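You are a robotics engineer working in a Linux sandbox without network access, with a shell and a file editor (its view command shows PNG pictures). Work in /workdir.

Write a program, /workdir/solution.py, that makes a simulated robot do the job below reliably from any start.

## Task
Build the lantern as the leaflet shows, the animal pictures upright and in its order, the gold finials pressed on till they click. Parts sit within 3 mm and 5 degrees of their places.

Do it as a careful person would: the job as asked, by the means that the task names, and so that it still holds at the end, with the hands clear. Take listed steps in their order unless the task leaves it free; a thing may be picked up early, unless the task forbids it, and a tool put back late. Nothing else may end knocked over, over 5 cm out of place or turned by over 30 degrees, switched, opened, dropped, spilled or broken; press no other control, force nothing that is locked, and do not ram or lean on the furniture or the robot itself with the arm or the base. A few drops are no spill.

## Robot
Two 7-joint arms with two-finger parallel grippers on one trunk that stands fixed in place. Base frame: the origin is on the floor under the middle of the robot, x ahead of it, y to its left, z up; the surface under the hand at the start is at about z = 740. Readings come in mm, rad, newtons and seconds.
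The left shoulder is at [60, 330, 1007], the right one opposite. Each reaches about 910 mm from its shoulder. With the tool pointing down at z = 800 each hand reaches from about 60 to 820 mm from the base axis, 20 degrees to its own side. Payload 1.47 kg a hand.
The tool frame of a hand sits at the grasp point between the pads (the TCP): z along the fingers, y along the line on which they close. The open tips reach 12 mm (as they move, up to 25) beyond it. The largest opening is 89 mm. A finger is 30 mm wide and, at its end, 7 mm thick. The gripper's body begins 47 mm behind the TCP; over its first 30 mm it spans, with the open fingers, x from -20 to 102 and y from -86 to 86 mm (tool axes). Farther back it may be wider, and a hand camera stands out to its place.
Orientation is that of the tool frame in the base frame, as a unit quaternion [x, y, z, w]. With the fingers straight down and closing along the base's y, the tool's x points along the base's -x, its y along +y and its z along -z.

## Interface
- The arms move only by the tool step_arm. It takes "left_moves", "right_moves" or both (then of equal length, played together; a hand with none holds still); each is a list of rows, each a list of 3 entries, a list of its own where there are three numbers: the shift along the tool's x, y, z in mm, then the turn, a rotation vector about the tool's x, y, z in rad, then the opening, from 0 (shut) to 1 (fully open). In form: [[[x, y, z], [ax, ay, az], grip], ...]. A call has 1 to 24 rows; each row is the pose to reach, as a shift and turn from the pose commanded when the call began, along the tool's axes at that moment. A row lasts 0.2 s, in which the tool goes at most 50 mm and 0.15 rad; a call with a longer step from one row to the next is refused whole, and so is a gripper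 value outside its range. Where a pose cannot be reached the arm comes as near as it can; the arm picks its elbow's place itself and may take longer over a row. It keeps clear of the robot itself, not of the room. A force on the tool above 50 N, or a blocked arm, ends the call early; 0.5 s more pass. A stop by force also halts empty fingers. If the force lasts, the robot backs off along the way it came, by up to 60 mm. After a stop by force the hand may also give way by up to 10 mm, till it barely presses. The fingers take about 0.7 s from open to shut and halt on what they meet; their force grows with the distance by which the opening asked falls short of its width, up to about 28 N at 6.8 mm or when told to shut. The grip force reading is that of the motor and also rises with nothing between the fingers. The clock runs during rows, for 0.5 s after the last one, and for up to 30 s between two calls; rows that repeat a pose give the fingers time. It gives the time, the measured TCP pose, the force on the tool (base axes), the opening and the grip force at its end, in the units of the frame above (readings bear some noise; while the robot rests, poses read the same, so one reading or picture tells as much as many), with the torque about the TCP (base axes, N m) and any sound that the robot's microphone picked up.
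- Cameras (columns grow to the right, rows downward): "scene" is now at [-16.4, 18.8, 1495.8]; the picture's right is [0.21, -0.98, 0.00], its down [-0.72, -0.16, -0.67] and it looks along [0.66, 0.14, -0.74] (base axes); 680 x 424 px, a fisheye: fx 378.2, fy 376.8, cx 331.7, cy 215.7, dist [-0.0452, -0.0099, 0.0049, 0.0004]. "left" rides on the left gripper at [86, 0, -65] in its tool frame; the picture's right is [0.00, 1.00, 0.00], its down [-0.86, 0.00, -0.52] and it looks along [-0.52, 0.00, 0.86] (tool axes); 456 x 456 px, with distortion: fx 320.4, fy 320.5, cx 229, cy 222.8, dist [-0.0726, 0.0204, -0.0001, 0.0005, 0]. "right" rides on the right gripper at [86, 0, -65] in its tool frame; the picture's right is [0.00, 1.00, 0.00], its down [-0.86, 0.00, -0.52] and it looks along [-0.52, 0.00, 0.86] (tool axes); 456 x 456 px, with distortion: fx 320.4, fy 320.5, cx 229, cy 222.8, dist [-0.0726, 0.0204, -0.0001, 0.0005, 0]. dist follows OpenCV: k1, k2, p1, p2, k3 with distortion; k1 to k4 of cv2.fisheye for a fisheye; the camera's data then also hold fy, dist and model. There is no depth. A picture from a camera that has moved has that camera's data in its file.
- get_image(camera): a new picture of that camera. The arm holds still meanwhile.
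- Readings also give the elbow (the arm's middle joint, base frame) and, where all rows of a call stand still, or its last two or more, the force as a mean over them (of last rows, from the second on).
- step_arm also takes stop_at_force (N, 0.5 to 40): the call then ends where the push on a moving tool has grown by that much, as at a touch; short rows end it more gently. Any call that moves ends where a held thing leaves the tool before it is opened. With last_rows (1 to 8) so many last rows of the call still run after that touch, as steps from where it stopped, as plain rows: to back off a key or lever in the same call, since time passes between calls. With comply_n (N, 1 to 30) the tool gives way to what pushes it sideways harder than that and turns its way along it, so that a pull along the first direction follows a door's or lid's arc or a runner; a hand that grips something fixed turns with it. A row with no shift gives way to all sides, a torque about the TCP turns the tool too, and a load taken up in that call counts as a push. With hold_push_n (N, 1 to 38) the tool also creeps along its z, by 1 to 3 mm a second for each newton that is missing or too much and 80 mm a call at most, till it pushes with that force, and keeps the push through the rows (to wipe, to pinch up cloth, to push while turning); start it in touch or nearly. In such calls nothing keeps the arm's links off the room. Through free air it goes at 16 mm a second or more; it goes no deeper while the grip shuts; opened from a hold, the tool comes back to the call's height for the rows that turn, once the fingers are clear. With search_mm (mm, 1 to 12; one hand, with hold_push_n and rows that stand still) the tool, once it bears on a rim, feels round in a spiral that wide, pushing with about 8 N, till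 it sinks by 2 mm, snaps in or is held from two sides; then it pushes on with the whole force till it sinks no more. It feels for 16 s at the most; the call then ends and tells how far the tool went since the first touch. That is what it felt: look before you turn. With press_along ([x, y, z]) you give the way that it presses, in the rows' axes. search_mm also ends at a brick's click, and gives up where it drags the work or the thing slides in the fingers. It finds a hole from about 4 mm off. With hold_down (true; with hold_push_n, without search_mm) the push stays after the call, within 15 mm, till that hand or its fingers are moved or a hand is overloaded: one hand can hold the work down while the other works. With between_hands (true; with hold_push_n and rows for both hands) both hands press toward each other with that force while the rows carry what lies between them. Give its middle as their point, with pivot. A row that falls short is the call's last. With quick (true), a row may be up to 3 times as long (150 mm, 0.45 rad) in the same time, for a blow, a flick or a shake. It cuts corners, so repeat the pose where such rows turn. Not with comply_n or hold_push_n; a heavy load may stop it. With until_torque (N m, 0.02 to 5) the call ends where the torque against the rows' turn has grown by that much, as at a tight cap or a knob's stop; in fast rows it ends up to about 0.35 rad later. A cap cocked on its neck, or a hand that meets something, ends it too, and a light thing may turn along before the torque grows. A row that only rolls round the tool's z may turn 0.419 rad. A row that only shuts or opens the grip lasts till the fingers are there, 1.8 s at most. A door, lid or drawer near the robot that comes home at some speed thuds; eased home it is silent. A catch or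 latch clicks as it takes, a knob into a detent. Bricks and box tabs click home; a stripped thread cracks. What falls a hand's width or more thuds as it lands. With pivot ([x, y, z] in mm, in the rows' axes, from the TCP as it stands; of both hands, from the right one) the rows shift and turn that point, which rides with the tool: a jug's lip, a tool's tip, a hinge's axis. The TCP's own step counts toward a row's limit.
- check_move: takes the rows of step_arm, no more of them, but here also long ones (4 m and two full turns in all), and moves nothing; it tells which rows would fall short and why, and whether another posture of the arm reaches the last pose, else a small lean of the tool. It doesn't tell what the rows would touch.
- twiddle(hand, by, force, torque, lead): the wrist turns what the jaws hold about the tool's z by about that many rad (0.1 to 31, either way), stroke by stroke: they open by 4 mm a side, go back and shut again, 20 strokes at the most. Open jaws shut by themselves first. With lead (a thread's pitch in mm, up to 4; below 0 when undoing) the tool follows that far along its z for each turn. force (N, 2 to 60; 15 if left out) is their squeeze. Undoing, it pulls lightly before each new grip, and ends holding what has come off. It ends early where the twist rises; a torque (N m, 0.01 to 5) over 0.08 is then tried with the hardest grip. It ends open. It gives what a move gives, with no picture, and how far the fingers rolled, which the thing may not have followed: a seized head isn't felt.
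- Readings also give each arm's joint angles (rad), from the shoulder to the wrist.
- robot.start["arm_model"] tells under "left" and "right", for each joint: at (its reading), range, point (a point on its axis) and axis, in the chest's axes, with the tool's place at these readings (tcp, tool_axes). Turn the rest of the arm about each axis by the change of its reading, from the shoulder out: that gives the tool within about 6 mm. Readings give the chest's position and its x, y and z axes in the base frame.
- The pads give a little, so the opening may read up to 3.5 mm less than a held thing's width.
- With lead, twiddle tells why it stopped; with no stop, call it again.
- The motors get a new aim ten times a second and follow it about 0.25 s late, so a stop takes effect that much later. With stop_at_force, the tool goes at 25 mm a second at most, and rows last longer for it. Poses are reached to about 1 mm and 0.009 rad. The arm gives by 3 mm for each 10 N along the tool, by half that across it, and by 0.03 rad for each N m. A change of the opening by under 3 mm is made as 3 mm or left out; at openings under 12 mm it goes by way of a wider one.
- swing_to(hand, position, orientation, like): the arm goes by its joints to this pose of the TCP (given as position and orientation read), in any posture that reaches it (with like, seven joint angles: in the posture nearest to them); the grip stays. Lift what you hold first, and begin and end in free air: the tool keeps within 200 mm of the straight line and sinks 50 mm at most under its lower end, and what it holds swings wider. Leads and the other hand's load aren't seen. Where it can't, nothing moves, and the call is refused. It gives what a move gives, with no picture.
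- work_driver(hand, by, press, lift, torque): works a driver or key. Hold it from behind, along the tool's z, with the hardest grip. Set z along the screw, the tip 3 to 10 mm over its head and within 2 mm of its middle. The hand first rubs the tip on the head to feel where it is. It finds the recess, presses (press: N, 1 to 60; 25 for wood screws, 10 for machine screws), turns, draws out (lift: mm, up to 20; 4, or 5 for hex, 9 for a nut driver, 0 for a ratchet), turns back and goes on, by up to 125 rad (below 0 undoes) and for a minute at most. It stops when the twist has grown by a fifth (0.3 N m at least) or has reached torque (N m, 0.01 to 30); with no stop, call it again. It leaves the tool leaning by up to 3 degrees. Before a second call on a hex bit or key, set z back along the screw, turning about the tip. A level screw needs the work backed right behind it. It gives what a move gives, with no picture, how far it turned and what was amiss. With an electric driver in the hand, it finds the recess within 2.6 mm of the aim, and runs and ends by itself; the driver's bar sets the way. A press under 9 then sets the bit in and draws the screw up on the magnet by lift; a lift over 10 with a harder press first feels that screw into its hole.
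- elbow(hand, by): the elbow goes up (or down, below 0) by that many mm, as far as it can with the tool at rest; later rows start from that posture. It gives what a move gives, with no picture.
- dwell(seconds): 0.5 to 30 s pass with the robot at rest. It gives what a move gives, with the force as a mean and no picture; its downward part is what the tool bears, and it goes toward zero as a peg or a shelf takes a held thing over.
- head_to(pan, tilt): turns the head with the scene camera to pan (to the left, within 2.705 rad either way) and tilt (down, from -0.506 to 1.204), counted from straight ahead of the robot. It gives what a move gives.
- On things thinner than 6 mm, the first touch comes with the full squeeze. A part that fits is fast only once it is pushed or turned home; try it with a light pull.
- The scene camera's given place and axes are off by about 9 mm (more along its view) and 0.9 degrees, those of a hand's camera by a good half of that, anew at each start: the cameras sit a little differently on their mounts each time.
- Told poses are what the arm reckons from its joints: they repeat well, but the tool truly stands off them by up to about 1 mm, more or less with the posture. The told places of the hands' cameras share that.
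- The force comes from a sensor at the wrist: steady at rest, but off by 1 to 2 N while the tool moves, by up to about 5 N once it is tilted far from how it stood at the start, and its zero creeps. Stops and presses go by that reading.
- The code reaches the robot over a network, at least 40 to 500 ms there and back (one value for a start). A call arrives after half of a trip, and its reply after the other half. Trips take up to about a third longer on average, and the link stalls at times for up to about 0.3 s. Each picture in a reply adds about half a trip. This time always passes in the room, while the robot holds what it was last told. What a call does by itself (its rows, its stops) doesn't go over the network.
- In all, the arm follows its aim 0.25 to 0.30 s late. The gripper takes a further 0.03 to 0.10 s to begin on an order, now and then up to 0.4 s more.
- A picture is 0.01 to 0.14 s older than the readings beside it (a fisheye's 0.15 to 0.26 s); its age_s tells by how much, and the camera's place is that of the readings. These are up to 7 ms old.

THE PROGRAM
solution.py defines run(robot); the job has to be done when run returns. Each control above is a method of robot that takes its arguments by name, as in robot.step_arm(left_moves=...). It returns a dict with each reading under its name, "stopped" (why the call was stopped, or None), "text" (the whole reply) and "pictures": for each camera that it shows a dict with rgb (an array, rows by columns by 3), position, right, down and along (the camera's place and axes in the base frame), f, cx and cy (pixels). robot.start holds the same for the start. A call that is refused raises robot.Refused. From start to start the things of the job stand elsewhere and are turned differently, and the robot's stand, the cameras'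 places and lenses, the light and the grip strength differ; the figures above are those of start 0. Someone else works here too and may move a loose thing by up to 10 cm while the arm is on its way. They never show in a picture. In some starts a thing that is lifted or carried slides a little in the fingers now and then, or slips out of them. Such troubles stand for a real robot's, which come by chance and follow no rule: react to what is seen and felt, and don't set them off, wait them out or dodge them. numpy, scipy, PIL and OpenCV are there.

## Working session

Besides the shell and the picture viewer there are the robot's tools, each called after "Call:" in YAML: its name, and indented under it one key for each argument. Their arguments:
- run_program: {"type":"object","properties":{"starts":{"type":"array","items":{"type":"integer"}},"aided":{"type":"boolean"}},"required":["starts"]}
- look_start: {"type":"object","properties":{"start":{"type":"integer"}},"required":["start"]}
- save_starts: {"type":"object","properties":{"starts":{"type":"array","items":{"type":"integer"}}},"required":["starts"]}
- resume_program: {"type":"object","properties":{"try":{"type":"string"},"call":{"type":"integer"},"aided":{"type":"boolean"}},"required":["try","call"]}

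Start 0 reads:
time_s: 0.0
left_position: [398.8, 234.7, 1094.3]
left_orientation: [0.0, 1.0, 0.0, 0.0]
left_force: [0.0, 0.0, 0.0]
left_moment: [0.0, 0.0, 0.0]
left_finger_gap: 88.7
left_grasp_force: 0.1
left_joint angles: [1.054, -0.532, -0.574, 2.077, -0.279, 1.525, -2.583]
left_elbow: [30.1, 440.0, 1282.0]
right_position: [456.0, -80.1, 1033.6]
right_orientation: [0.0, 1.0, 0.0, 0.0]
right_force: [0.0, 0.0, 0.0]
right_moment: [0.0, 0.0, 0.0]
right_finger_gap: 88.7
right_grasp_force: 0.1
right_joint angles: [0.469, -0.037, 0.091, 1.892, 0.003, 1.286, -2.581]
right_elbow: [94.9, -307.1, 1301.9]
chest position: [-0.0, -0.2, 1007.0]
chest axes: [[1.0, -0.0002, 0.0], [0.0002, 1.0, 0.0], [0.0, 0.0, 1.0]]
head pan, tilt: [0.216, 0.833]
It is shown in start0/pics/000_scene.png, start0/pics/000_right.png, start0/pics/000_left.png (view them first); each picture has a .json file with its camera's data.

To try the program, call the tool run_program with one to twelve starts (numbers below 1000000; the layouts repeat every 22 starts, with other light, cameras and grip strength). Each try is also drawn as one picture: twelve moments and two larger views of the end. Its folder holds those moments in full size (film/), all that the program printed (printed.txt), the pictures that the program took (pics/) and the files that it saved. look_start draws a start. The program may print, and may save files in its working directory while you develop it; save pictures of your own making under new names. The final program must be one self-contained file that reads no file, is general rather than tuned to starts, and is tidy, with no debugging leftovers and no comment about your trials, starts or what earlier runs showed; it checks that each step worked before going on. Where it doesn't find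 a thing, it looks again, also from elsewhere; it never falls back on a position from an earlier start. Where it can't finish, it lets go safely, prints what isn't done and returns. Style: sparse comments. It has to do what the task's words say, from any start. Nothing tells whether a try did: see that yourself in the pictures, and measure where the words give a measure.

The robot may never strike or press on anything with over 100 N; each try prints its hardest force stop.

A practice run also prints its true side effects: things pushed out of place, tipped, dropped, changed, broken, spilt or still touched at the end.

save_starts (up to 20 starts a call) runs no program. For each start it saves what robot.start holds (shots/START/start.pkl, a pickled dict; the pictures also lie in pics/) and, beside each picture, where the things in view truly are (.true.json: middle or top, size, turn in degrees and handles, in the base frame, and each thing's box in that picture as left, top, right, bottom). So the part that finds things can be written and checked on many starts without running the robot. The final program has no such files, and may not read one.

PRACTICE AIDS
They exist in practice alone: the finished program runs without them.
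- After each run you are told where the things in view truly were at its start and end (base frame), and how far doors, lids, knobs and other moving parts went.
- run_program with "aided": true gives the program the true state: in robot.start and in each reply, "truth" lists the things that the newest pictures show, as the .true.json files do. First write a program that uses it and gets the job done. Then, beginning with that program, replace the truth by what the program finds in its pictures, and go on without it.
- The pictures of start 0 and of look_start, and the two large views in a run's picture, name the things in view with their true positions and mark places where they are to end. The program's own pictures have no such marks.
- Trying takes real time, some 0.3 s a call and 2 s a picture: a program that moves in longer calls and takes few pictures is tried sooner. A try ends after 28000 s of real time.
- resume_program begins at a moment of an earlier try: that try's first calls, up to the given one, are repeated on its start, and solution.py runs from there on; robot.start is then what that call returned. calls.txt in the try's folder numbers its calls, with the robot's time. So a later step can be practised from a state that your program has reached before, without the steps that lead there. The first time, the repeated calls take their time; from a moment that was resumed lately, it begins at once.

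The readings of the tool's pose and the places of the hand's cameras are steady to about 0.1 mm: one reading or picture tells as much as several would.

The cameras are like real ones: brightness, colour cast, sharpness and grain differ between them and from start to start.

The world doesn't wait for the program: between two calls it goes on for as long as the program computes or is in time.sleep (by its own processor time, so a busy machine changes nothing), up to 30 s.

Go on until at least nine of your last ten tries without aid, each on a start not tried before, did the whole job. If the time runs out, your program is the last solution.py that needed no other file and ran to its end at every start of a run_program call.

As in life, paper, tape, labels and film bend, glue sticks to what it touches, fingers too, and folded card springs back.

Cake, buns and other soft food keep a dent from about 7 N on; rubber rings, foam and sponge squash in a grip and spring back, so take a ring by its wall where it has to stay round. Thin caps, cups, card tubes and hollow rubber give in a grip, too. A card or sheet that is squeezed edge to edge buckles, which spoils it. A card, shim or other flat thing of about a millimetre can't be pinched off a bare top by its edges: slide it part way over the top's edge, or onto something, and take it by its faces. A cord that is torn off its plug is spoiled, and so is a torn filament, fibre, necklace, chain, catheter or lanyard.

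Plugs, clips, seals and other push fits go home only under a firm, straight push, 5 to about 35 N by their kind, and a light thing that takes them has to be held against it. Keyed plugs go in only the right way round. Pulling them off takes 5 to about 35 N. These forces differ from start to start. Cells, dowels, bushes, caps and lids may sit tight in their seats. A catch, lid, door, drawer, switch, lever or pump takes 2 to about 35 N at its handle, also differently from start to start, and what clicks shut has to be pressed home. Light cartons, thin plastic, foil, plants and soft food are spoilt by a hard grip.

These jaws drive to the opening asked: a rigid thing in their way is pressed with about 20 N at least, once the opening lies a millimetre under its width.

```bash
cd /workdir; ls -laR . | head -60; cat start0/pics/*.json; nproc; free -g; python3 -V; python3 -c "import cv2, scipy, numpy; print(cv2.__version__, scipy.__version__, numpy.__version__)"
```

```text
.:
total 16
drwxr-xr-x  4 agent agent 4096 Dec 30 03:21 .
drwxr-xr-x 22 root  root  4096 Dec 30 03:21 ..
drwxr-xr-x  2 agent agent 4096 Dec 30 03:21 pics
drwxr-xr-x  3 agent agent 4096 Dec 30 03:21 start0

./pics:
total 8
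drwxr-xr-x 2 agent agent 4096 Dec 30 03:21 .
drwxr-xr-x 4 agent agent 4096 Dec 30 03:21 ..

./start0:
total 12
drwxr-xr-x 3 agent agent 4096 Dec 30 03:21 .
drwxr-xr-x 4 agent agent 4096 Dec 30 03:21 ..
drwxr-xr-x 2 agent agent 4096 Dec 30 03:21 pics

./start0/pics:
total 1008
drwxr-xr-x 2 agent agent   4096 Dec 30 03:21 .
drwxr-xr-x 3 agent agent   4096 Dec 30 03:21 ..
-rw-r--r-- 1 agent agent    272 Jan  1  1970 000_left.json
-rw-r--r-- 1 agent agent 272397 Jan  1  1970 000_left.png
-rw-r--r-- 1 agent agent    272 Jan  1  1970 000_right.json
-rw-r--r-- 1 agent agent 288266 Jan  1  1970 000_right.png
-rw-r--r-- 1 agent agent    270 Jan  1  1970 000_scene.json
-rw-r--r-- 1 agent agent 442666 Jan  1  1970 000_scene.png
{"position": [312.2, 234.5, 1159.8], "right": [-0.0001, 1.0, 0.0001], "down": [0.8559, 0.0001, 0.5173], "along": [0.5173, 0.0001, -0.8559], "f": 320.4, "cx": 229.0, "cy": 222.8, "fy": 320.5, "dist": [-0.0726, 0.0204, -0.0001, 0.0005, 0], "model": "radial", "age_s": 0.017}{"position": [369.2, -81.5, 1099.1], "right": [0.0011, 1.0, 0.0008], "down": [0.8556, -0.0014, 0.5176], "along": [0.5176, 0.0001, -0.8556], "f": 320.4, "cx": 229.0, "cy": 222.8, "fy": 320.5, "dist": [-0.0726, 0.0204, -0.0001, 0.0005, 0], "model": "radial", "age_s": 0.027}{"position": [-16.4, 18.8, 1495.8], "right": [0.2142, -0.9768, 0.0], "down": [-0.7228, -0.1585, -0.6727], "along": [0.6571, 0.1441, -0.74], "f": 378.2, "cx": 331.7, "cy": 215.7, "fy": 376.8, "dist": [-0.0452, -0.0099, 0.0049, 0.0004], "model": "fisheye", "age_s": 0.237}2
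               total        used        free      shared  buff/cache   available
Mem:               3           0           3           0           0           3
Swap:              0           0           0
Python 3.13.15
4.12.0 1.16.1 2.3.5
```

View /workdir/start0/pics/000_scene.png

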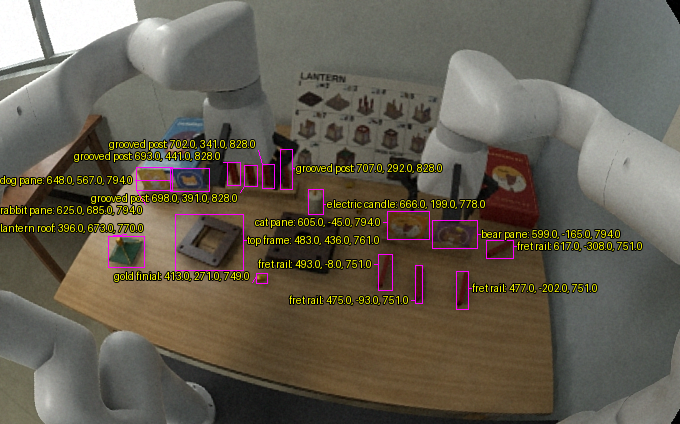

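View /workdir/start0/pics/000_right.png

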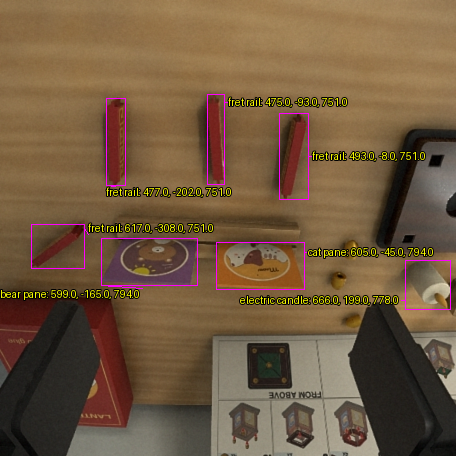

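View /workdir/start0/pics/000_left.png

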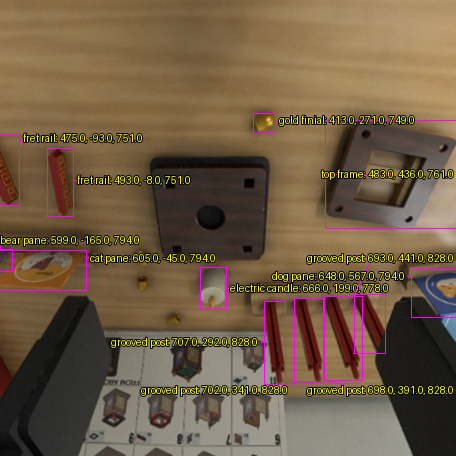

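Call:
save_starts:
  starts: [0,1,2,3,4,5,6,7,8,9,10,11,12,13,14,15,16,17,18,19]

```text
shots/0: start.pkl, pics/000_scene.true.json, pics/000_right.true.json, pics/000_left.true.json
shots/1: start.pkl, pics/000_scene.true.json, pics/000_right.true.json, pics/000_left.true.json
shots/2: start.pkl, pics/000_scene.true.json, pics/000_right.true.json, pics/000_left.true.json
shots/3: start.pkl, pics/000_scene.true.json, pics/000_right.true.json, pics/000_left.true.json
shots/4: start.pkl, pics/000_scene.true.json, pics/000_right.true.json, pics/000_left.true.json
shots/5: start.pkl, pics/000_scene.true.json, pics/000_right.true.json, pics/000_left.true.json
shots/6: start.pkl, pics/000_scene.true.json, pics/000_right.true.json, pics/000_left.true.json
shots/7: start.pkl, pics/000_scene.true.json, pics/000_right.true.json, pics/000_left.true.json
shots/8: start.pkl, pics/000_scene.true.json, pics/000_right.true.json, pics/000_left.true.json
shots/9: start.pkl, pics/000_scene.true.json, pics/000_right.true.json, pics/000_left.true.json
shots/10: start.pkl, pics/000_scene.true.json, pics/000_right.true.json, pics/000_left.true.json
shots/11: start.pkl, pics/000_scene.true.json, pics/000_right.true.json, pics/000_left.true.json
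shots/12: start.pkl, pics/000_scene.true.json, pics/000_right.true.json, pics/000_left.true.json
shots/13: start.pkl, pics/000_scene.true.json, pics/000_right.true.json, pics/000_left.true.json
shots/14: start.pkl, pics/000_scene.true.json, pics/000_right.true.json, pics/000_left.true.json
shots/15: start.pkl, pics/000_scene.true.json, pics/000_right.true.json, pics/000_left.true.json
shots/16: start.pkl, pics/000_scene.true.json, pics/000_right.true.json, pics/000_left.true.json
shots/17: start.pkl, pics/000_scene.true.json, pics/000_right.true.json, pics/000_left.true.json
shots/18: start.pkl, pics/000_scene.true.json, pics/000_right.true.json, pics/000_left.true.json
shots/19: start.pkl, pics/000_scene.true.json, pics/000_right.true.json, pics/000_left.true.json
```

Call:
save_starts:
  starts: [20,21]

```text
shots/20: start.pkl, pics/000_scene.true.json, pics/000_right.true.json, pics/000_left.true.json
shots/21: start.pkl, pics/000_scene.true.json, pics/000_right.true.json, pics/000_left.true.json
```

```bash
cd /workdir; ls -R shots/0; for f in shots/0/pics/*.true.json; do echo $f; cat $f; echo; done; python3 -c "
import pickle
d=pickle.load(open('shots/0/start.pkl','rb'))
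for k,v in d.items():
    if k=='pictures':
        for c,p in v.items(): print(c,{a:(b if a!='rgb' else b.shape) for a,b in p.items()})
    else: print(k,repr(v))
"
```

```text
shots/0:
pics
start.pkl

shots/0/pics:
000_left.json
000_left.png
000_left.true.json
000_right.json
000_right.png
000_right.true.json
000_scene.json
000_scene.png
000_scene.true.json
shots/0/pics/000_left.true.json
{"time_s": 0.0, "things": [{"name": "electric candle", "centre": [666.0, 199.0, 778.0], "size": [38.0, 38.0, 75.0], "yaw": 113.0, "tilt": 0, "foot_top_z": [740.0, 815.0], "box": [200, 267, 226, 309]}, {"name": "grooved post", "centre": [693.0, 441.0, 828.0], "size": [18.0, 18.0, 158.0], "yaw": -85.0, "tilt": 0, "foot_top_z": [749.0, 907.0], "box": [354, 294, 385, 353]}, {"name": "grooved post", "centre": [698.0, 391.0, 828.0], "size": [18.0, 18.0, 158.0], "yaw": -85.0, "tilt": 0, "foot_top_z": [749.0, 907.0], "box": [324, 296, 362, 380]}, {"name": "grooved post", "centre": [702.0, 341.0, 828.0], "size": [18.0, 18.0, 158.0], "yaw": -85.0, "tilt": 0, "foot_top_z": [749.0, 907.0], "box": [294, 298, 323, 382]}, {"name": "grooved post", "centre": [707.0, 292.0, 828.0], "size": [18.0, 18.0, 158.0], "yaw": -85.0, "tilt": 0, "foot_top_z": [749.0, 907.0], "box": [264, 301, 285, 384]}, {"name": "rabbit pane", "centre": [625.0, 685.0, 794.0], "size": [94.0, 3.0, 96.0], "yaw": -79.0, "tilt": 2, "foot_top_z": [746.0, 842.0]}, {"name": "fret rail", "centre": [475.0, -93.0, 751.0], "size": [94.0, 12.0, 22.0], "yaw": 3.0, "tilt": 0, "foot_top_z": [740.0, 762.0], "box": [-11, 135, 19, 205]}, {"name": "dog pane", "centre": [648.0, 567.0, 794.0], "size": [94.0, 3.0, 96.0], "yaw": -79.0, "tilt": 2, "foot_top_z": [746.0, 842.0], "box": [411, 269, 470, 317]}, {"name": "fret rail", "centre": [477.0, -202.0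, 751.0], "size": [94.0, 12.0, 22.0], "yaw": 171.0, "tilt": 0, "foot_top_z": [740.0, 762.0]}, {"name": "cat pane", "centre": [605.0, -45.0, 794.0], "size": [94.0, 3.0, 96.0], "yaw": -93.0, "tilt": 2, "foot_top_z": [746.0, 842.0], "box": [-7, 250, 86, 290]}, {"name": "fret rail", "centre": [617.0, -308.0, 751.0], "size": [94.0, 12.0, 22.0], "yaw": 125.0, "tilt": 0, "foot_top_z": [740.0, 762.0]}, {"name": "bear pane", "centre": [599.0, -165.0, 794.0], "size": [94.0, 3.0, 96.0], "yaw": -93.0, "tilt": 2, "foot_top_z": [746.0, 842.0], "box": [-11, 249, 12, 271]}, {"name": "fret rail", "centre": [493.0, -8.0, 751.0], "size": [94.0, 12.0, 22.0], "yaw": 175.0, "tilt": 0, "foot_top_z": [740.0, 762.0], "box": [47, 148, 73, 216]}, {"name": "top frame", "centre": [483.0, 436.0, 761.0], "size": [132.0, 132.0, 10.0], "yaw": -99.0, "tilt": 0, "foot_top_z": [756.0, 766.0], "box": [325, 120, 457, 228]}, {"name": "lantern roof", "centre": [396.0, 673.0, 770.0], "size": [84.0, 84.0, 61.0], "yaw": 4.0, "tilt": 0, "foot_top_z": [740.0, 801.0]}, {"name": "gold finial", "centre": [413.0, 271.0, 749.0], "size": [18.0, 18.0, 25.0], "yaw": -57.0, "tilt": 90, "foot_top_z": [740.0, 758.0], "box": [253, 113, 275, 133]}]}
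shots/0/pics/000_right.true.json
{"time_s": 0.0, "things": [{"name": "electric candle", "centre": [666.0, 199.0, 778.0], "size": [38.0, 38.0, 75.0], "yaw": 113.0, "tilt": 0, "foot_top_z": [740.0, 815.0], "box": [405, 260, 450, 309]}, {"name": "grooved post", "centre": [693.0, 441.0, 828.0], "size": [18.0, 18.0, 158.0], "yaw": -85.0, "tilt": 0, "foot_top_z": [749.0, 907.0]}, {"name": "grooved post", "centre": [698.0, 391.0, 828.0], "size": [18.0, 18.0, 158.0], "yaw": -85.0, "tilt": 0, "foot_top_z": [749.0, 907.0]}, {"name": "grooved post", "centre": [702.0, 341.0, 828.0], "size": [18.0, 18.0, 158.0], "yaw": -85.0, "tilt": 0, "foot_top_z": [749.0, 907.0]}, {"name": "grooved post", "centre": [707.0, 292.0, 828.0], "size": [18.0, 18.0, 158.0], "yaw": -85.0, "tilt": 0, "foot_top_z": [749.0, 907.0]}, {"name": "rabbit pane", "centre": [625.0, 685.0, 794.0], "size": [94.0, 3.0, 96.0], "yaw": -79.0, "tilt": 2, "foot_top_z": [746.0, 842.0]}, {"name": "fret rail", "centre": [475.0, -93.0, 751.0], "size": [94.0, 12.0, 22.0], "yaw": 3.0, "tilt": 0, "foot_top_z": [740.0, 762.0], "box": [207, 94, 224, 184]}, {"name": "dog pane", "centre": [648.0, 567.0, 794.0], "size": [94.0, 3.0, 96.0], "yaw": -79.0, "tilt": 2, "foot_top_z": [746.0, 842.0]}, {"name": "fret rail", "centre": [477.0, -202.0, 751.0], "size": [94.0, 12.0, 22.0], "yaw": 171.0, "tilt": 0, "foot_top_z": [740.0, 762.0], "box": [106, 98, 125, 185]}, {"name": "cat pane", "centre": [605.0, -45.0, 794.0], "size": [94.0, 3.0, 96.0], "yaw": -93.0, "tilt": 2, "foot_top_z": [746.0, 842.0], "box": [216, 242, 304, 289]}, {"name": "fret rail", "centre": [617.0, -308.0, 751.0], "size": [94.0, 12.0, 22.0], "yaw": 125.0, "tilt": 0, "foot_top_z": [740.0, 762.0], "box": [31, 224, 84, 268]}, {"name": "bear pane", "centre": [599.0, -165.0, 794.0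], "size": [94.0, 3.0, 96.0], "yaw": -93.0, "tilt": 2, "foot_top_z": [746.0, 842.0], "box": [101, 238, 197, 285]}, {"name": "fret rail", "centre": [493.0, -8.0, 751.0], "size": [94.0, 12.0, 22.0], "yaw": 175.0, "tilt": 0, "foot_top_z": [740.0, 762.0], "box": [279, 113, 308, 199]}, {"name": "top frame", "centre": [483.0, 436.0, 761.0], "size": [132.0, 132.0, 10.0], "yaw": -99.0, "tilt": 0, "foot_top_z": [756.0, 766.0]}, {"name": "lantern roof", "centre": [396.0, 673.0, 770.0], "size": [84.0, 84.0, 61.0], "yaw": 4.0, "tilt": 0, "foot_top_z": [740.0, 801.0]}, {"name": "gold finial", "centre": [413.0, 271.0, 749.0], "size": [18.0, 18.0, 25.0], "yaw": -57.0, "tilt": 90, "foot_top_z": [740.0, 758.0]}]}
shots/0/pics/000_scene.true.json
{"time_s": 0.0, "things": [{"name": "electric candle", "centre": [666.0, 199.0, 778.0], "size": [38.0, 38.0, 75.0], "yaw": 113.0, "tilt": 0, "foot_top_z": [740.0, 815.0], "box": [308, 189, 323, 214]}, {"name": "grooved post", "centre": [693.0, 441.0, 828.0], "size": [18.0, 18.0, 158.0], "yaw": -85.0, "tilt": 0, "foot_top_z": [749.0, 907.0], "box": [227, 162, 240, 185]}, {"name": "grooved post", "centre": [698.0, 391.0, 828.0], "size": [18.0, 18.0, 158.0], "yaw": -85.0, "tilt": 0, "foot_top_z": [749.0, 907.0], "box": [244, 165, 257, 186]}, {"name": "grooved post", "centre": [702.0, 341.0, 828.0], "size": [18.0, 18.0, 158.0], "yaw": -85.0, "tilt": 0, "foot_top_z": [749.0, 907.0], "box": [262, 164, 274, 188]}, {"name": "grooved post", "centre": [707.0, 292.0, 828.0], "size": [18.0, 18.0, 158.0], "yaw": -85.0, "tilt": 0, "foot_top_z": [749.0, 907.0], "box": [280, 149, 292, 189]}, {"name": "rabbit pane", "centre": [625.0, 685.0, 794.0], "size": [94.0, 3.0, 96.0], "yaw": -79.0, "tilt": 2, "foot_top_z": [746.0, 842.0], "box": [136, 167, 172, 190]}, {"name":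 "fret rail", "centre": [475.0, -93.0, 751.0], "size": [94.0, 12.0, 22.0], "yaw": 3.0, "tilt": 0, "foot_top_z": [740.0, 762.0], "box": [415, 265, 422, 303]}, {"name": "dog pane", "centre": [648.0, 567.0, 794.0], "size": [94.0, 3.0, 96.0], "yaw": -79.0, "tilt": 2, "foot_top_z": [746.0, 842.0], "box": [170, 168, 209, 191]}, {"name": "fret rail", "centre": [477.0, -202.0, 751.0], "size": [94.0, 12.0, 22.0], "yaw": 171.0, "tilt": 0, "foot_top_z": [740.0, 762.0], "box": [456, 271, 468, 309]}, {"name": "cat pane", "centre": [605.0, -45.0, 794.0], "size": [94.0, 3.0, 96.0], "yaw": -93.0, "tilt": 2, "foot_top_z": [746.0, 842.0], "box": [387, 211, 429, 239]}, {"name": "fret rail", "centre": [617.0, -308.0, 751.0], "size": [94.0, 12.0, 22.0], "yaw": 125.0, "tilt": 0, "foot_top_z": [740.0, 762.0], "box": [486, 240, 513, 258]}, {"name": "bear pane", "centre": [599.0, -165.0, 794.0], "size": [94.0, 3.0, 96.0], "yaw": -93.0, "tilt": 2, "foot_top_z": [746.0, 842.0], "box": [432, 220, 477, 248]}, {"name": "fret rail", "centre": [493.0, -8.0, 751.0], "size": [94.0, 12.0, 22.0], "yaw": 175.0, "tilt": 0, "foot_top_z": [740.0, 762.0], "box": [378, 254, 392, 290]}, {"name": "top frame", "centre": [483.0, 436.0, 761.0], "size": [132.0, 132.0, 10.0], "yaw": -99.0, "tilt": 0, "foot_top_z": [756.0, 766.0], "box": [175, 214, 243, 270]}, {"name": "lantern roof", "centre": [396.0, 673.0, 770.0], "size": [84.0, 84.0, 61.0], "yaw": 4.0, "tilt": 0, "foot_top_z": [740.0, 801.0], "box": [108, 236, 144, 267]}, {"name": "gold finial", "centre": [413.0, 271.0, 749.0], "size": [18.0, 18.0, 25.0], "yaw": -57.0, "tilt": 90, "foot_top_z": [740.0, 758.0], "box": [256, 273, 267, 283]}]}
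stopped None
text 'time_s: 0.0\nleft_position: [398.8, 234.7, 1094.3]\nleft_orientation: [0.0, 1.0, 0.0, 0.0]\nleft_force: [0.0, 0.0, 0.0]\nleft_moment: [0.0, 0.0, 0.0]\nleft_finger_gap: 88.7\nleft_grasp_force: 0.1\nleft_joint angles: [1.054, -0.532, -0.574, 2.077, -0.279, 1.525, -2.583]\nleft_elbow: [30.1, 440.0, 1282.0]\nright_position: [456.0, -80.1, 1033.6]\nright_orientation: [0.0, 1.0, 0.0, 0.0]\nright_force: [0.0, 0.0, 0.0]\nright_moment: [0.0, 0.0, 0.0]\nright_finger_gap: 88.7\nright_grasp_force: 0.1\nright_joint angles: [0.469, -0.037, 0.091, 1.892, 0.003, 1.286, -2.581]\nright_elbow: [94.9, -307.1, 1301.9]\nchest position: [-0.0, -0.2, 1007.0]\nchest axes: [[1.0, -0.0002, 0.0], [0.0002, 1.0, 0.0], [0.0, 0.0, 1.0]]\nhead pan, tilt: [0.216, 0.833]'
time_s 0.0
left_position [398.8, 234.7, 1094.3]
left_orientation [0.0, 1.0, 0.0, 0.0]
left_force [0.0, 0.0, 0.0]
left_moment [0.0, 0.0, 0.0]
left_finger_gap 88.7
left_grasp_force 0.1
left_joint angles [1.054, -0.532, -0.574, 2.077, -0.279, 1.525, -2.583]
left_elbow [30.1, 440.0, 1282.0]
right_position [456.0, -80.1, 1033.6]
right_orientation [0.0, 1.0, 0.0, 0.0]
right_force [0.0, 0.0, 0.0]
right_moment [0.0, 0.0, 0.0]
right_finger_gap 88.7
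right_grasp_force 0.1
right_joint angles [0.469, -0.037, 0.091, 1.892, 0.003, 1.286, -2.581]
right_elbow [94.9, -307.1, 1301.9]
chest position [-0.0, -0.2, 1007.0]
chest axes [[1.0, -0.0002, 0.0], [0.0002, 1.0, 0.0], [0.0, 0.0, 1.0]]
head pan, tilt [0.216, 0.833]
scene {'position': array([ -16.4,   18.8, 1495.8]), 'right': array([ 0.2142, -0.9768,  0.    ]), 'down': array([-0.7228, -0.1585, -0.6727]), 'along': array([ 0.6571,  0.1441, -0.74  ]), 'f': 378.2, 'cx': 331.7, 'cy': 215.7, 'fy': 376.8, 'dist': array([-0.0452, -0.0099,  0.0049,  0.0004]), 'model': 'fisheye', 'age_s': 0.237, 'rgb': (424, 680, 3)}
right {'position': array([ 369.2,  -81.5, 1099.1]), 'right': array([1.1e-03, 1.0e+00, 8.0e-04]), 'down': array([ 0.8556, -0.0014,  0.5176]), 'along': array([ 5.176e-01,  1.000e-04, -8.556e-01]), 'f': 320.4, 'cx': 229.0, 'cy': 222.8, 'fy': 320.5, 'dist': array([-0.0726,  0.0204, -0.0001,  0.0005,  0.    ]), 'model': 'radial', 'age_s': 0.027, 'rgb': (456, 456, 3)}
left {'position': array([ 312.2,  234.5, 1159.8]), 'right': array([-1.e-04,  1.e+00,  1.e-04]), 'down': array([8.559e-01, 1.000e-04, 5.173e-01]), 'along': array([ 5.173e-01,  1.000e-04, -8.559e-01]), 'f': 320.4, 'cx': 229.0, 'cy': 222.8, 'fy': 320.5, 'dist': array([-0.0726,  0.0204, -0.0001,  0.0005,  0.    ]), 'model': 'radial', 'age_s': 0.017, 'rgb': (456, 456, 3)}
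arm_model {'left': {'at': [1.05331, -0.53163, -0.57352, 2.07607, -0.27838, 1.52594, -2.58239], 'range': [[-3.05433, 3.05433], [-2.02458, 2.05949], [-3.05433, 3.05433], [-0.05236, 3.15905], [-3.05433, 3.05433], [-1.65806, 3.10669], [-3.05433, 3.05433]], 'point': [[60.0, 330.0, 0.0], [60.0, 330.0, 0.0], [-13.5, 459.1, 252.6], [30.1, 440.2, 274.9], [334.4, 275.3, 334.1], [334.4, 275.3, 334.1], [398.9, 235.0, 237.1]], 'axis': [[0.0, 0.0, -1.0], [0.8691, 0.4946, 0.0], [0.2508, -0.4406, -0.862], [0.4987, 0.822, -0.2751], [-0.8474, 0.5291, 0.0446], [0.5296, 0.8483, -0.0005], [0.0001, 0.0006, 1.0]], 'slides': [False, False, False, False, False, False, False], 'tcp': [398.9, 234.9, 87.3], 'tool_axes': [[-1.0, -0.001, 0.0001], [-0.001, 1.0, -0.0006], [-0.0001, -0.0006, -1.0]]}, 'right': {'at': [0.47002, -0.03718, 0.09128, 1.89124, 0.00349, 1.28701, -2.58082], 'range': [[-3.05433, 3.05433], [-2.02458, 2.05949], [-3.05433, 3.05433], [-0.05236, 3.15905], [-3.05433, 3.05433], [-1.65806, 3.10669], [-3.05433, 3.05433]], 'point': [[60.0, -330.0, 0.0], [60.0, -330.0, 0.0], [50.3, -334.9, 292.8], [94.7, -307.0, 294.7], [391.5, -120.5, 273.3], [391.5, -120.5, 273.3], [455.9, -80.1, 176.3]], 'axis': [[0.0, 0.0, 1.0], [-0.4529, 0.8916, 0.0], [-0.0331, -0.0168, 0.9993], [-0.5323, 0.8466, -0.0034], [0.8133, 0.5102, -0.2797], [-0.5315, 0.8471, -0.0001], [0.0002, 0.0, -1.0]], 'slides': [False, False, False, False, False, False, False], 'tcp': [455.9, -80.1, 26.5], 'tool_axes': [[-1.0, 0.0004, -0.0002], [0.0004, 1.0, 0.0], [0.0002, 0.0, -1.0]]}}
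```

View /workdir/shots/0/pics/000_scene.png

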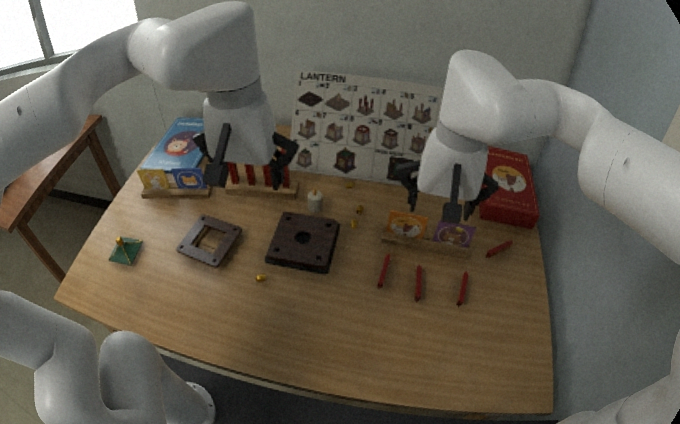

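```bash
cd /workdir; cat > montage.py <<'E'
import sys, cv2, numpy as np
def mont(files, out, cols, scale=1.0, labels=None):
    ims=[cv2.imread(f) if isinstance(f,str) else f for f in files]
    ims=[cv2.resize(i,None,fx=scale,fy=scale,interpolation=cv2.INTER_CUBIC) for i in ims]
    h=max(i.shape[0] for i in ims); w=max(i.shape[1] for i in ims)
    rows=(len(ims)+cols-1)//cols
    M=np.zeros((rows*h,cols*w,3),np.uint8)
    for k,i in enumerate(ims):
        r,c=divmod(k,cols); M[r*h:r*h+i.shape[0],c*w:c*w+i.shape[1]]=i
        lab=labels[k] if labels else (files[k].split('/')[-1][:-4] if isinstance(files[k],str) else str(k))
        cv2.putText(M,str(lab),(c*w+4,r*h+16),0,0.5,(0,255,255),1)
    cv2.imwrite(out,M)
if __name__=='__main__':
    mont(sys.argv[4:],sys.argv[1],int(sys.argv[2]),float(sys.argv[3]))
E
python3 -c "
from montage import *
mont([f'shots/{i}/pics/000_scene.png' for i in range(1,10)],'pics/m1.png',3,1,list(range(1,10)))
mont([f'shots/{i}/pics/000_scene.png' for i in range(10,22)],'pics/m2.png',3,1,list(range(10,22)))
"
```

```text
(no output)
```

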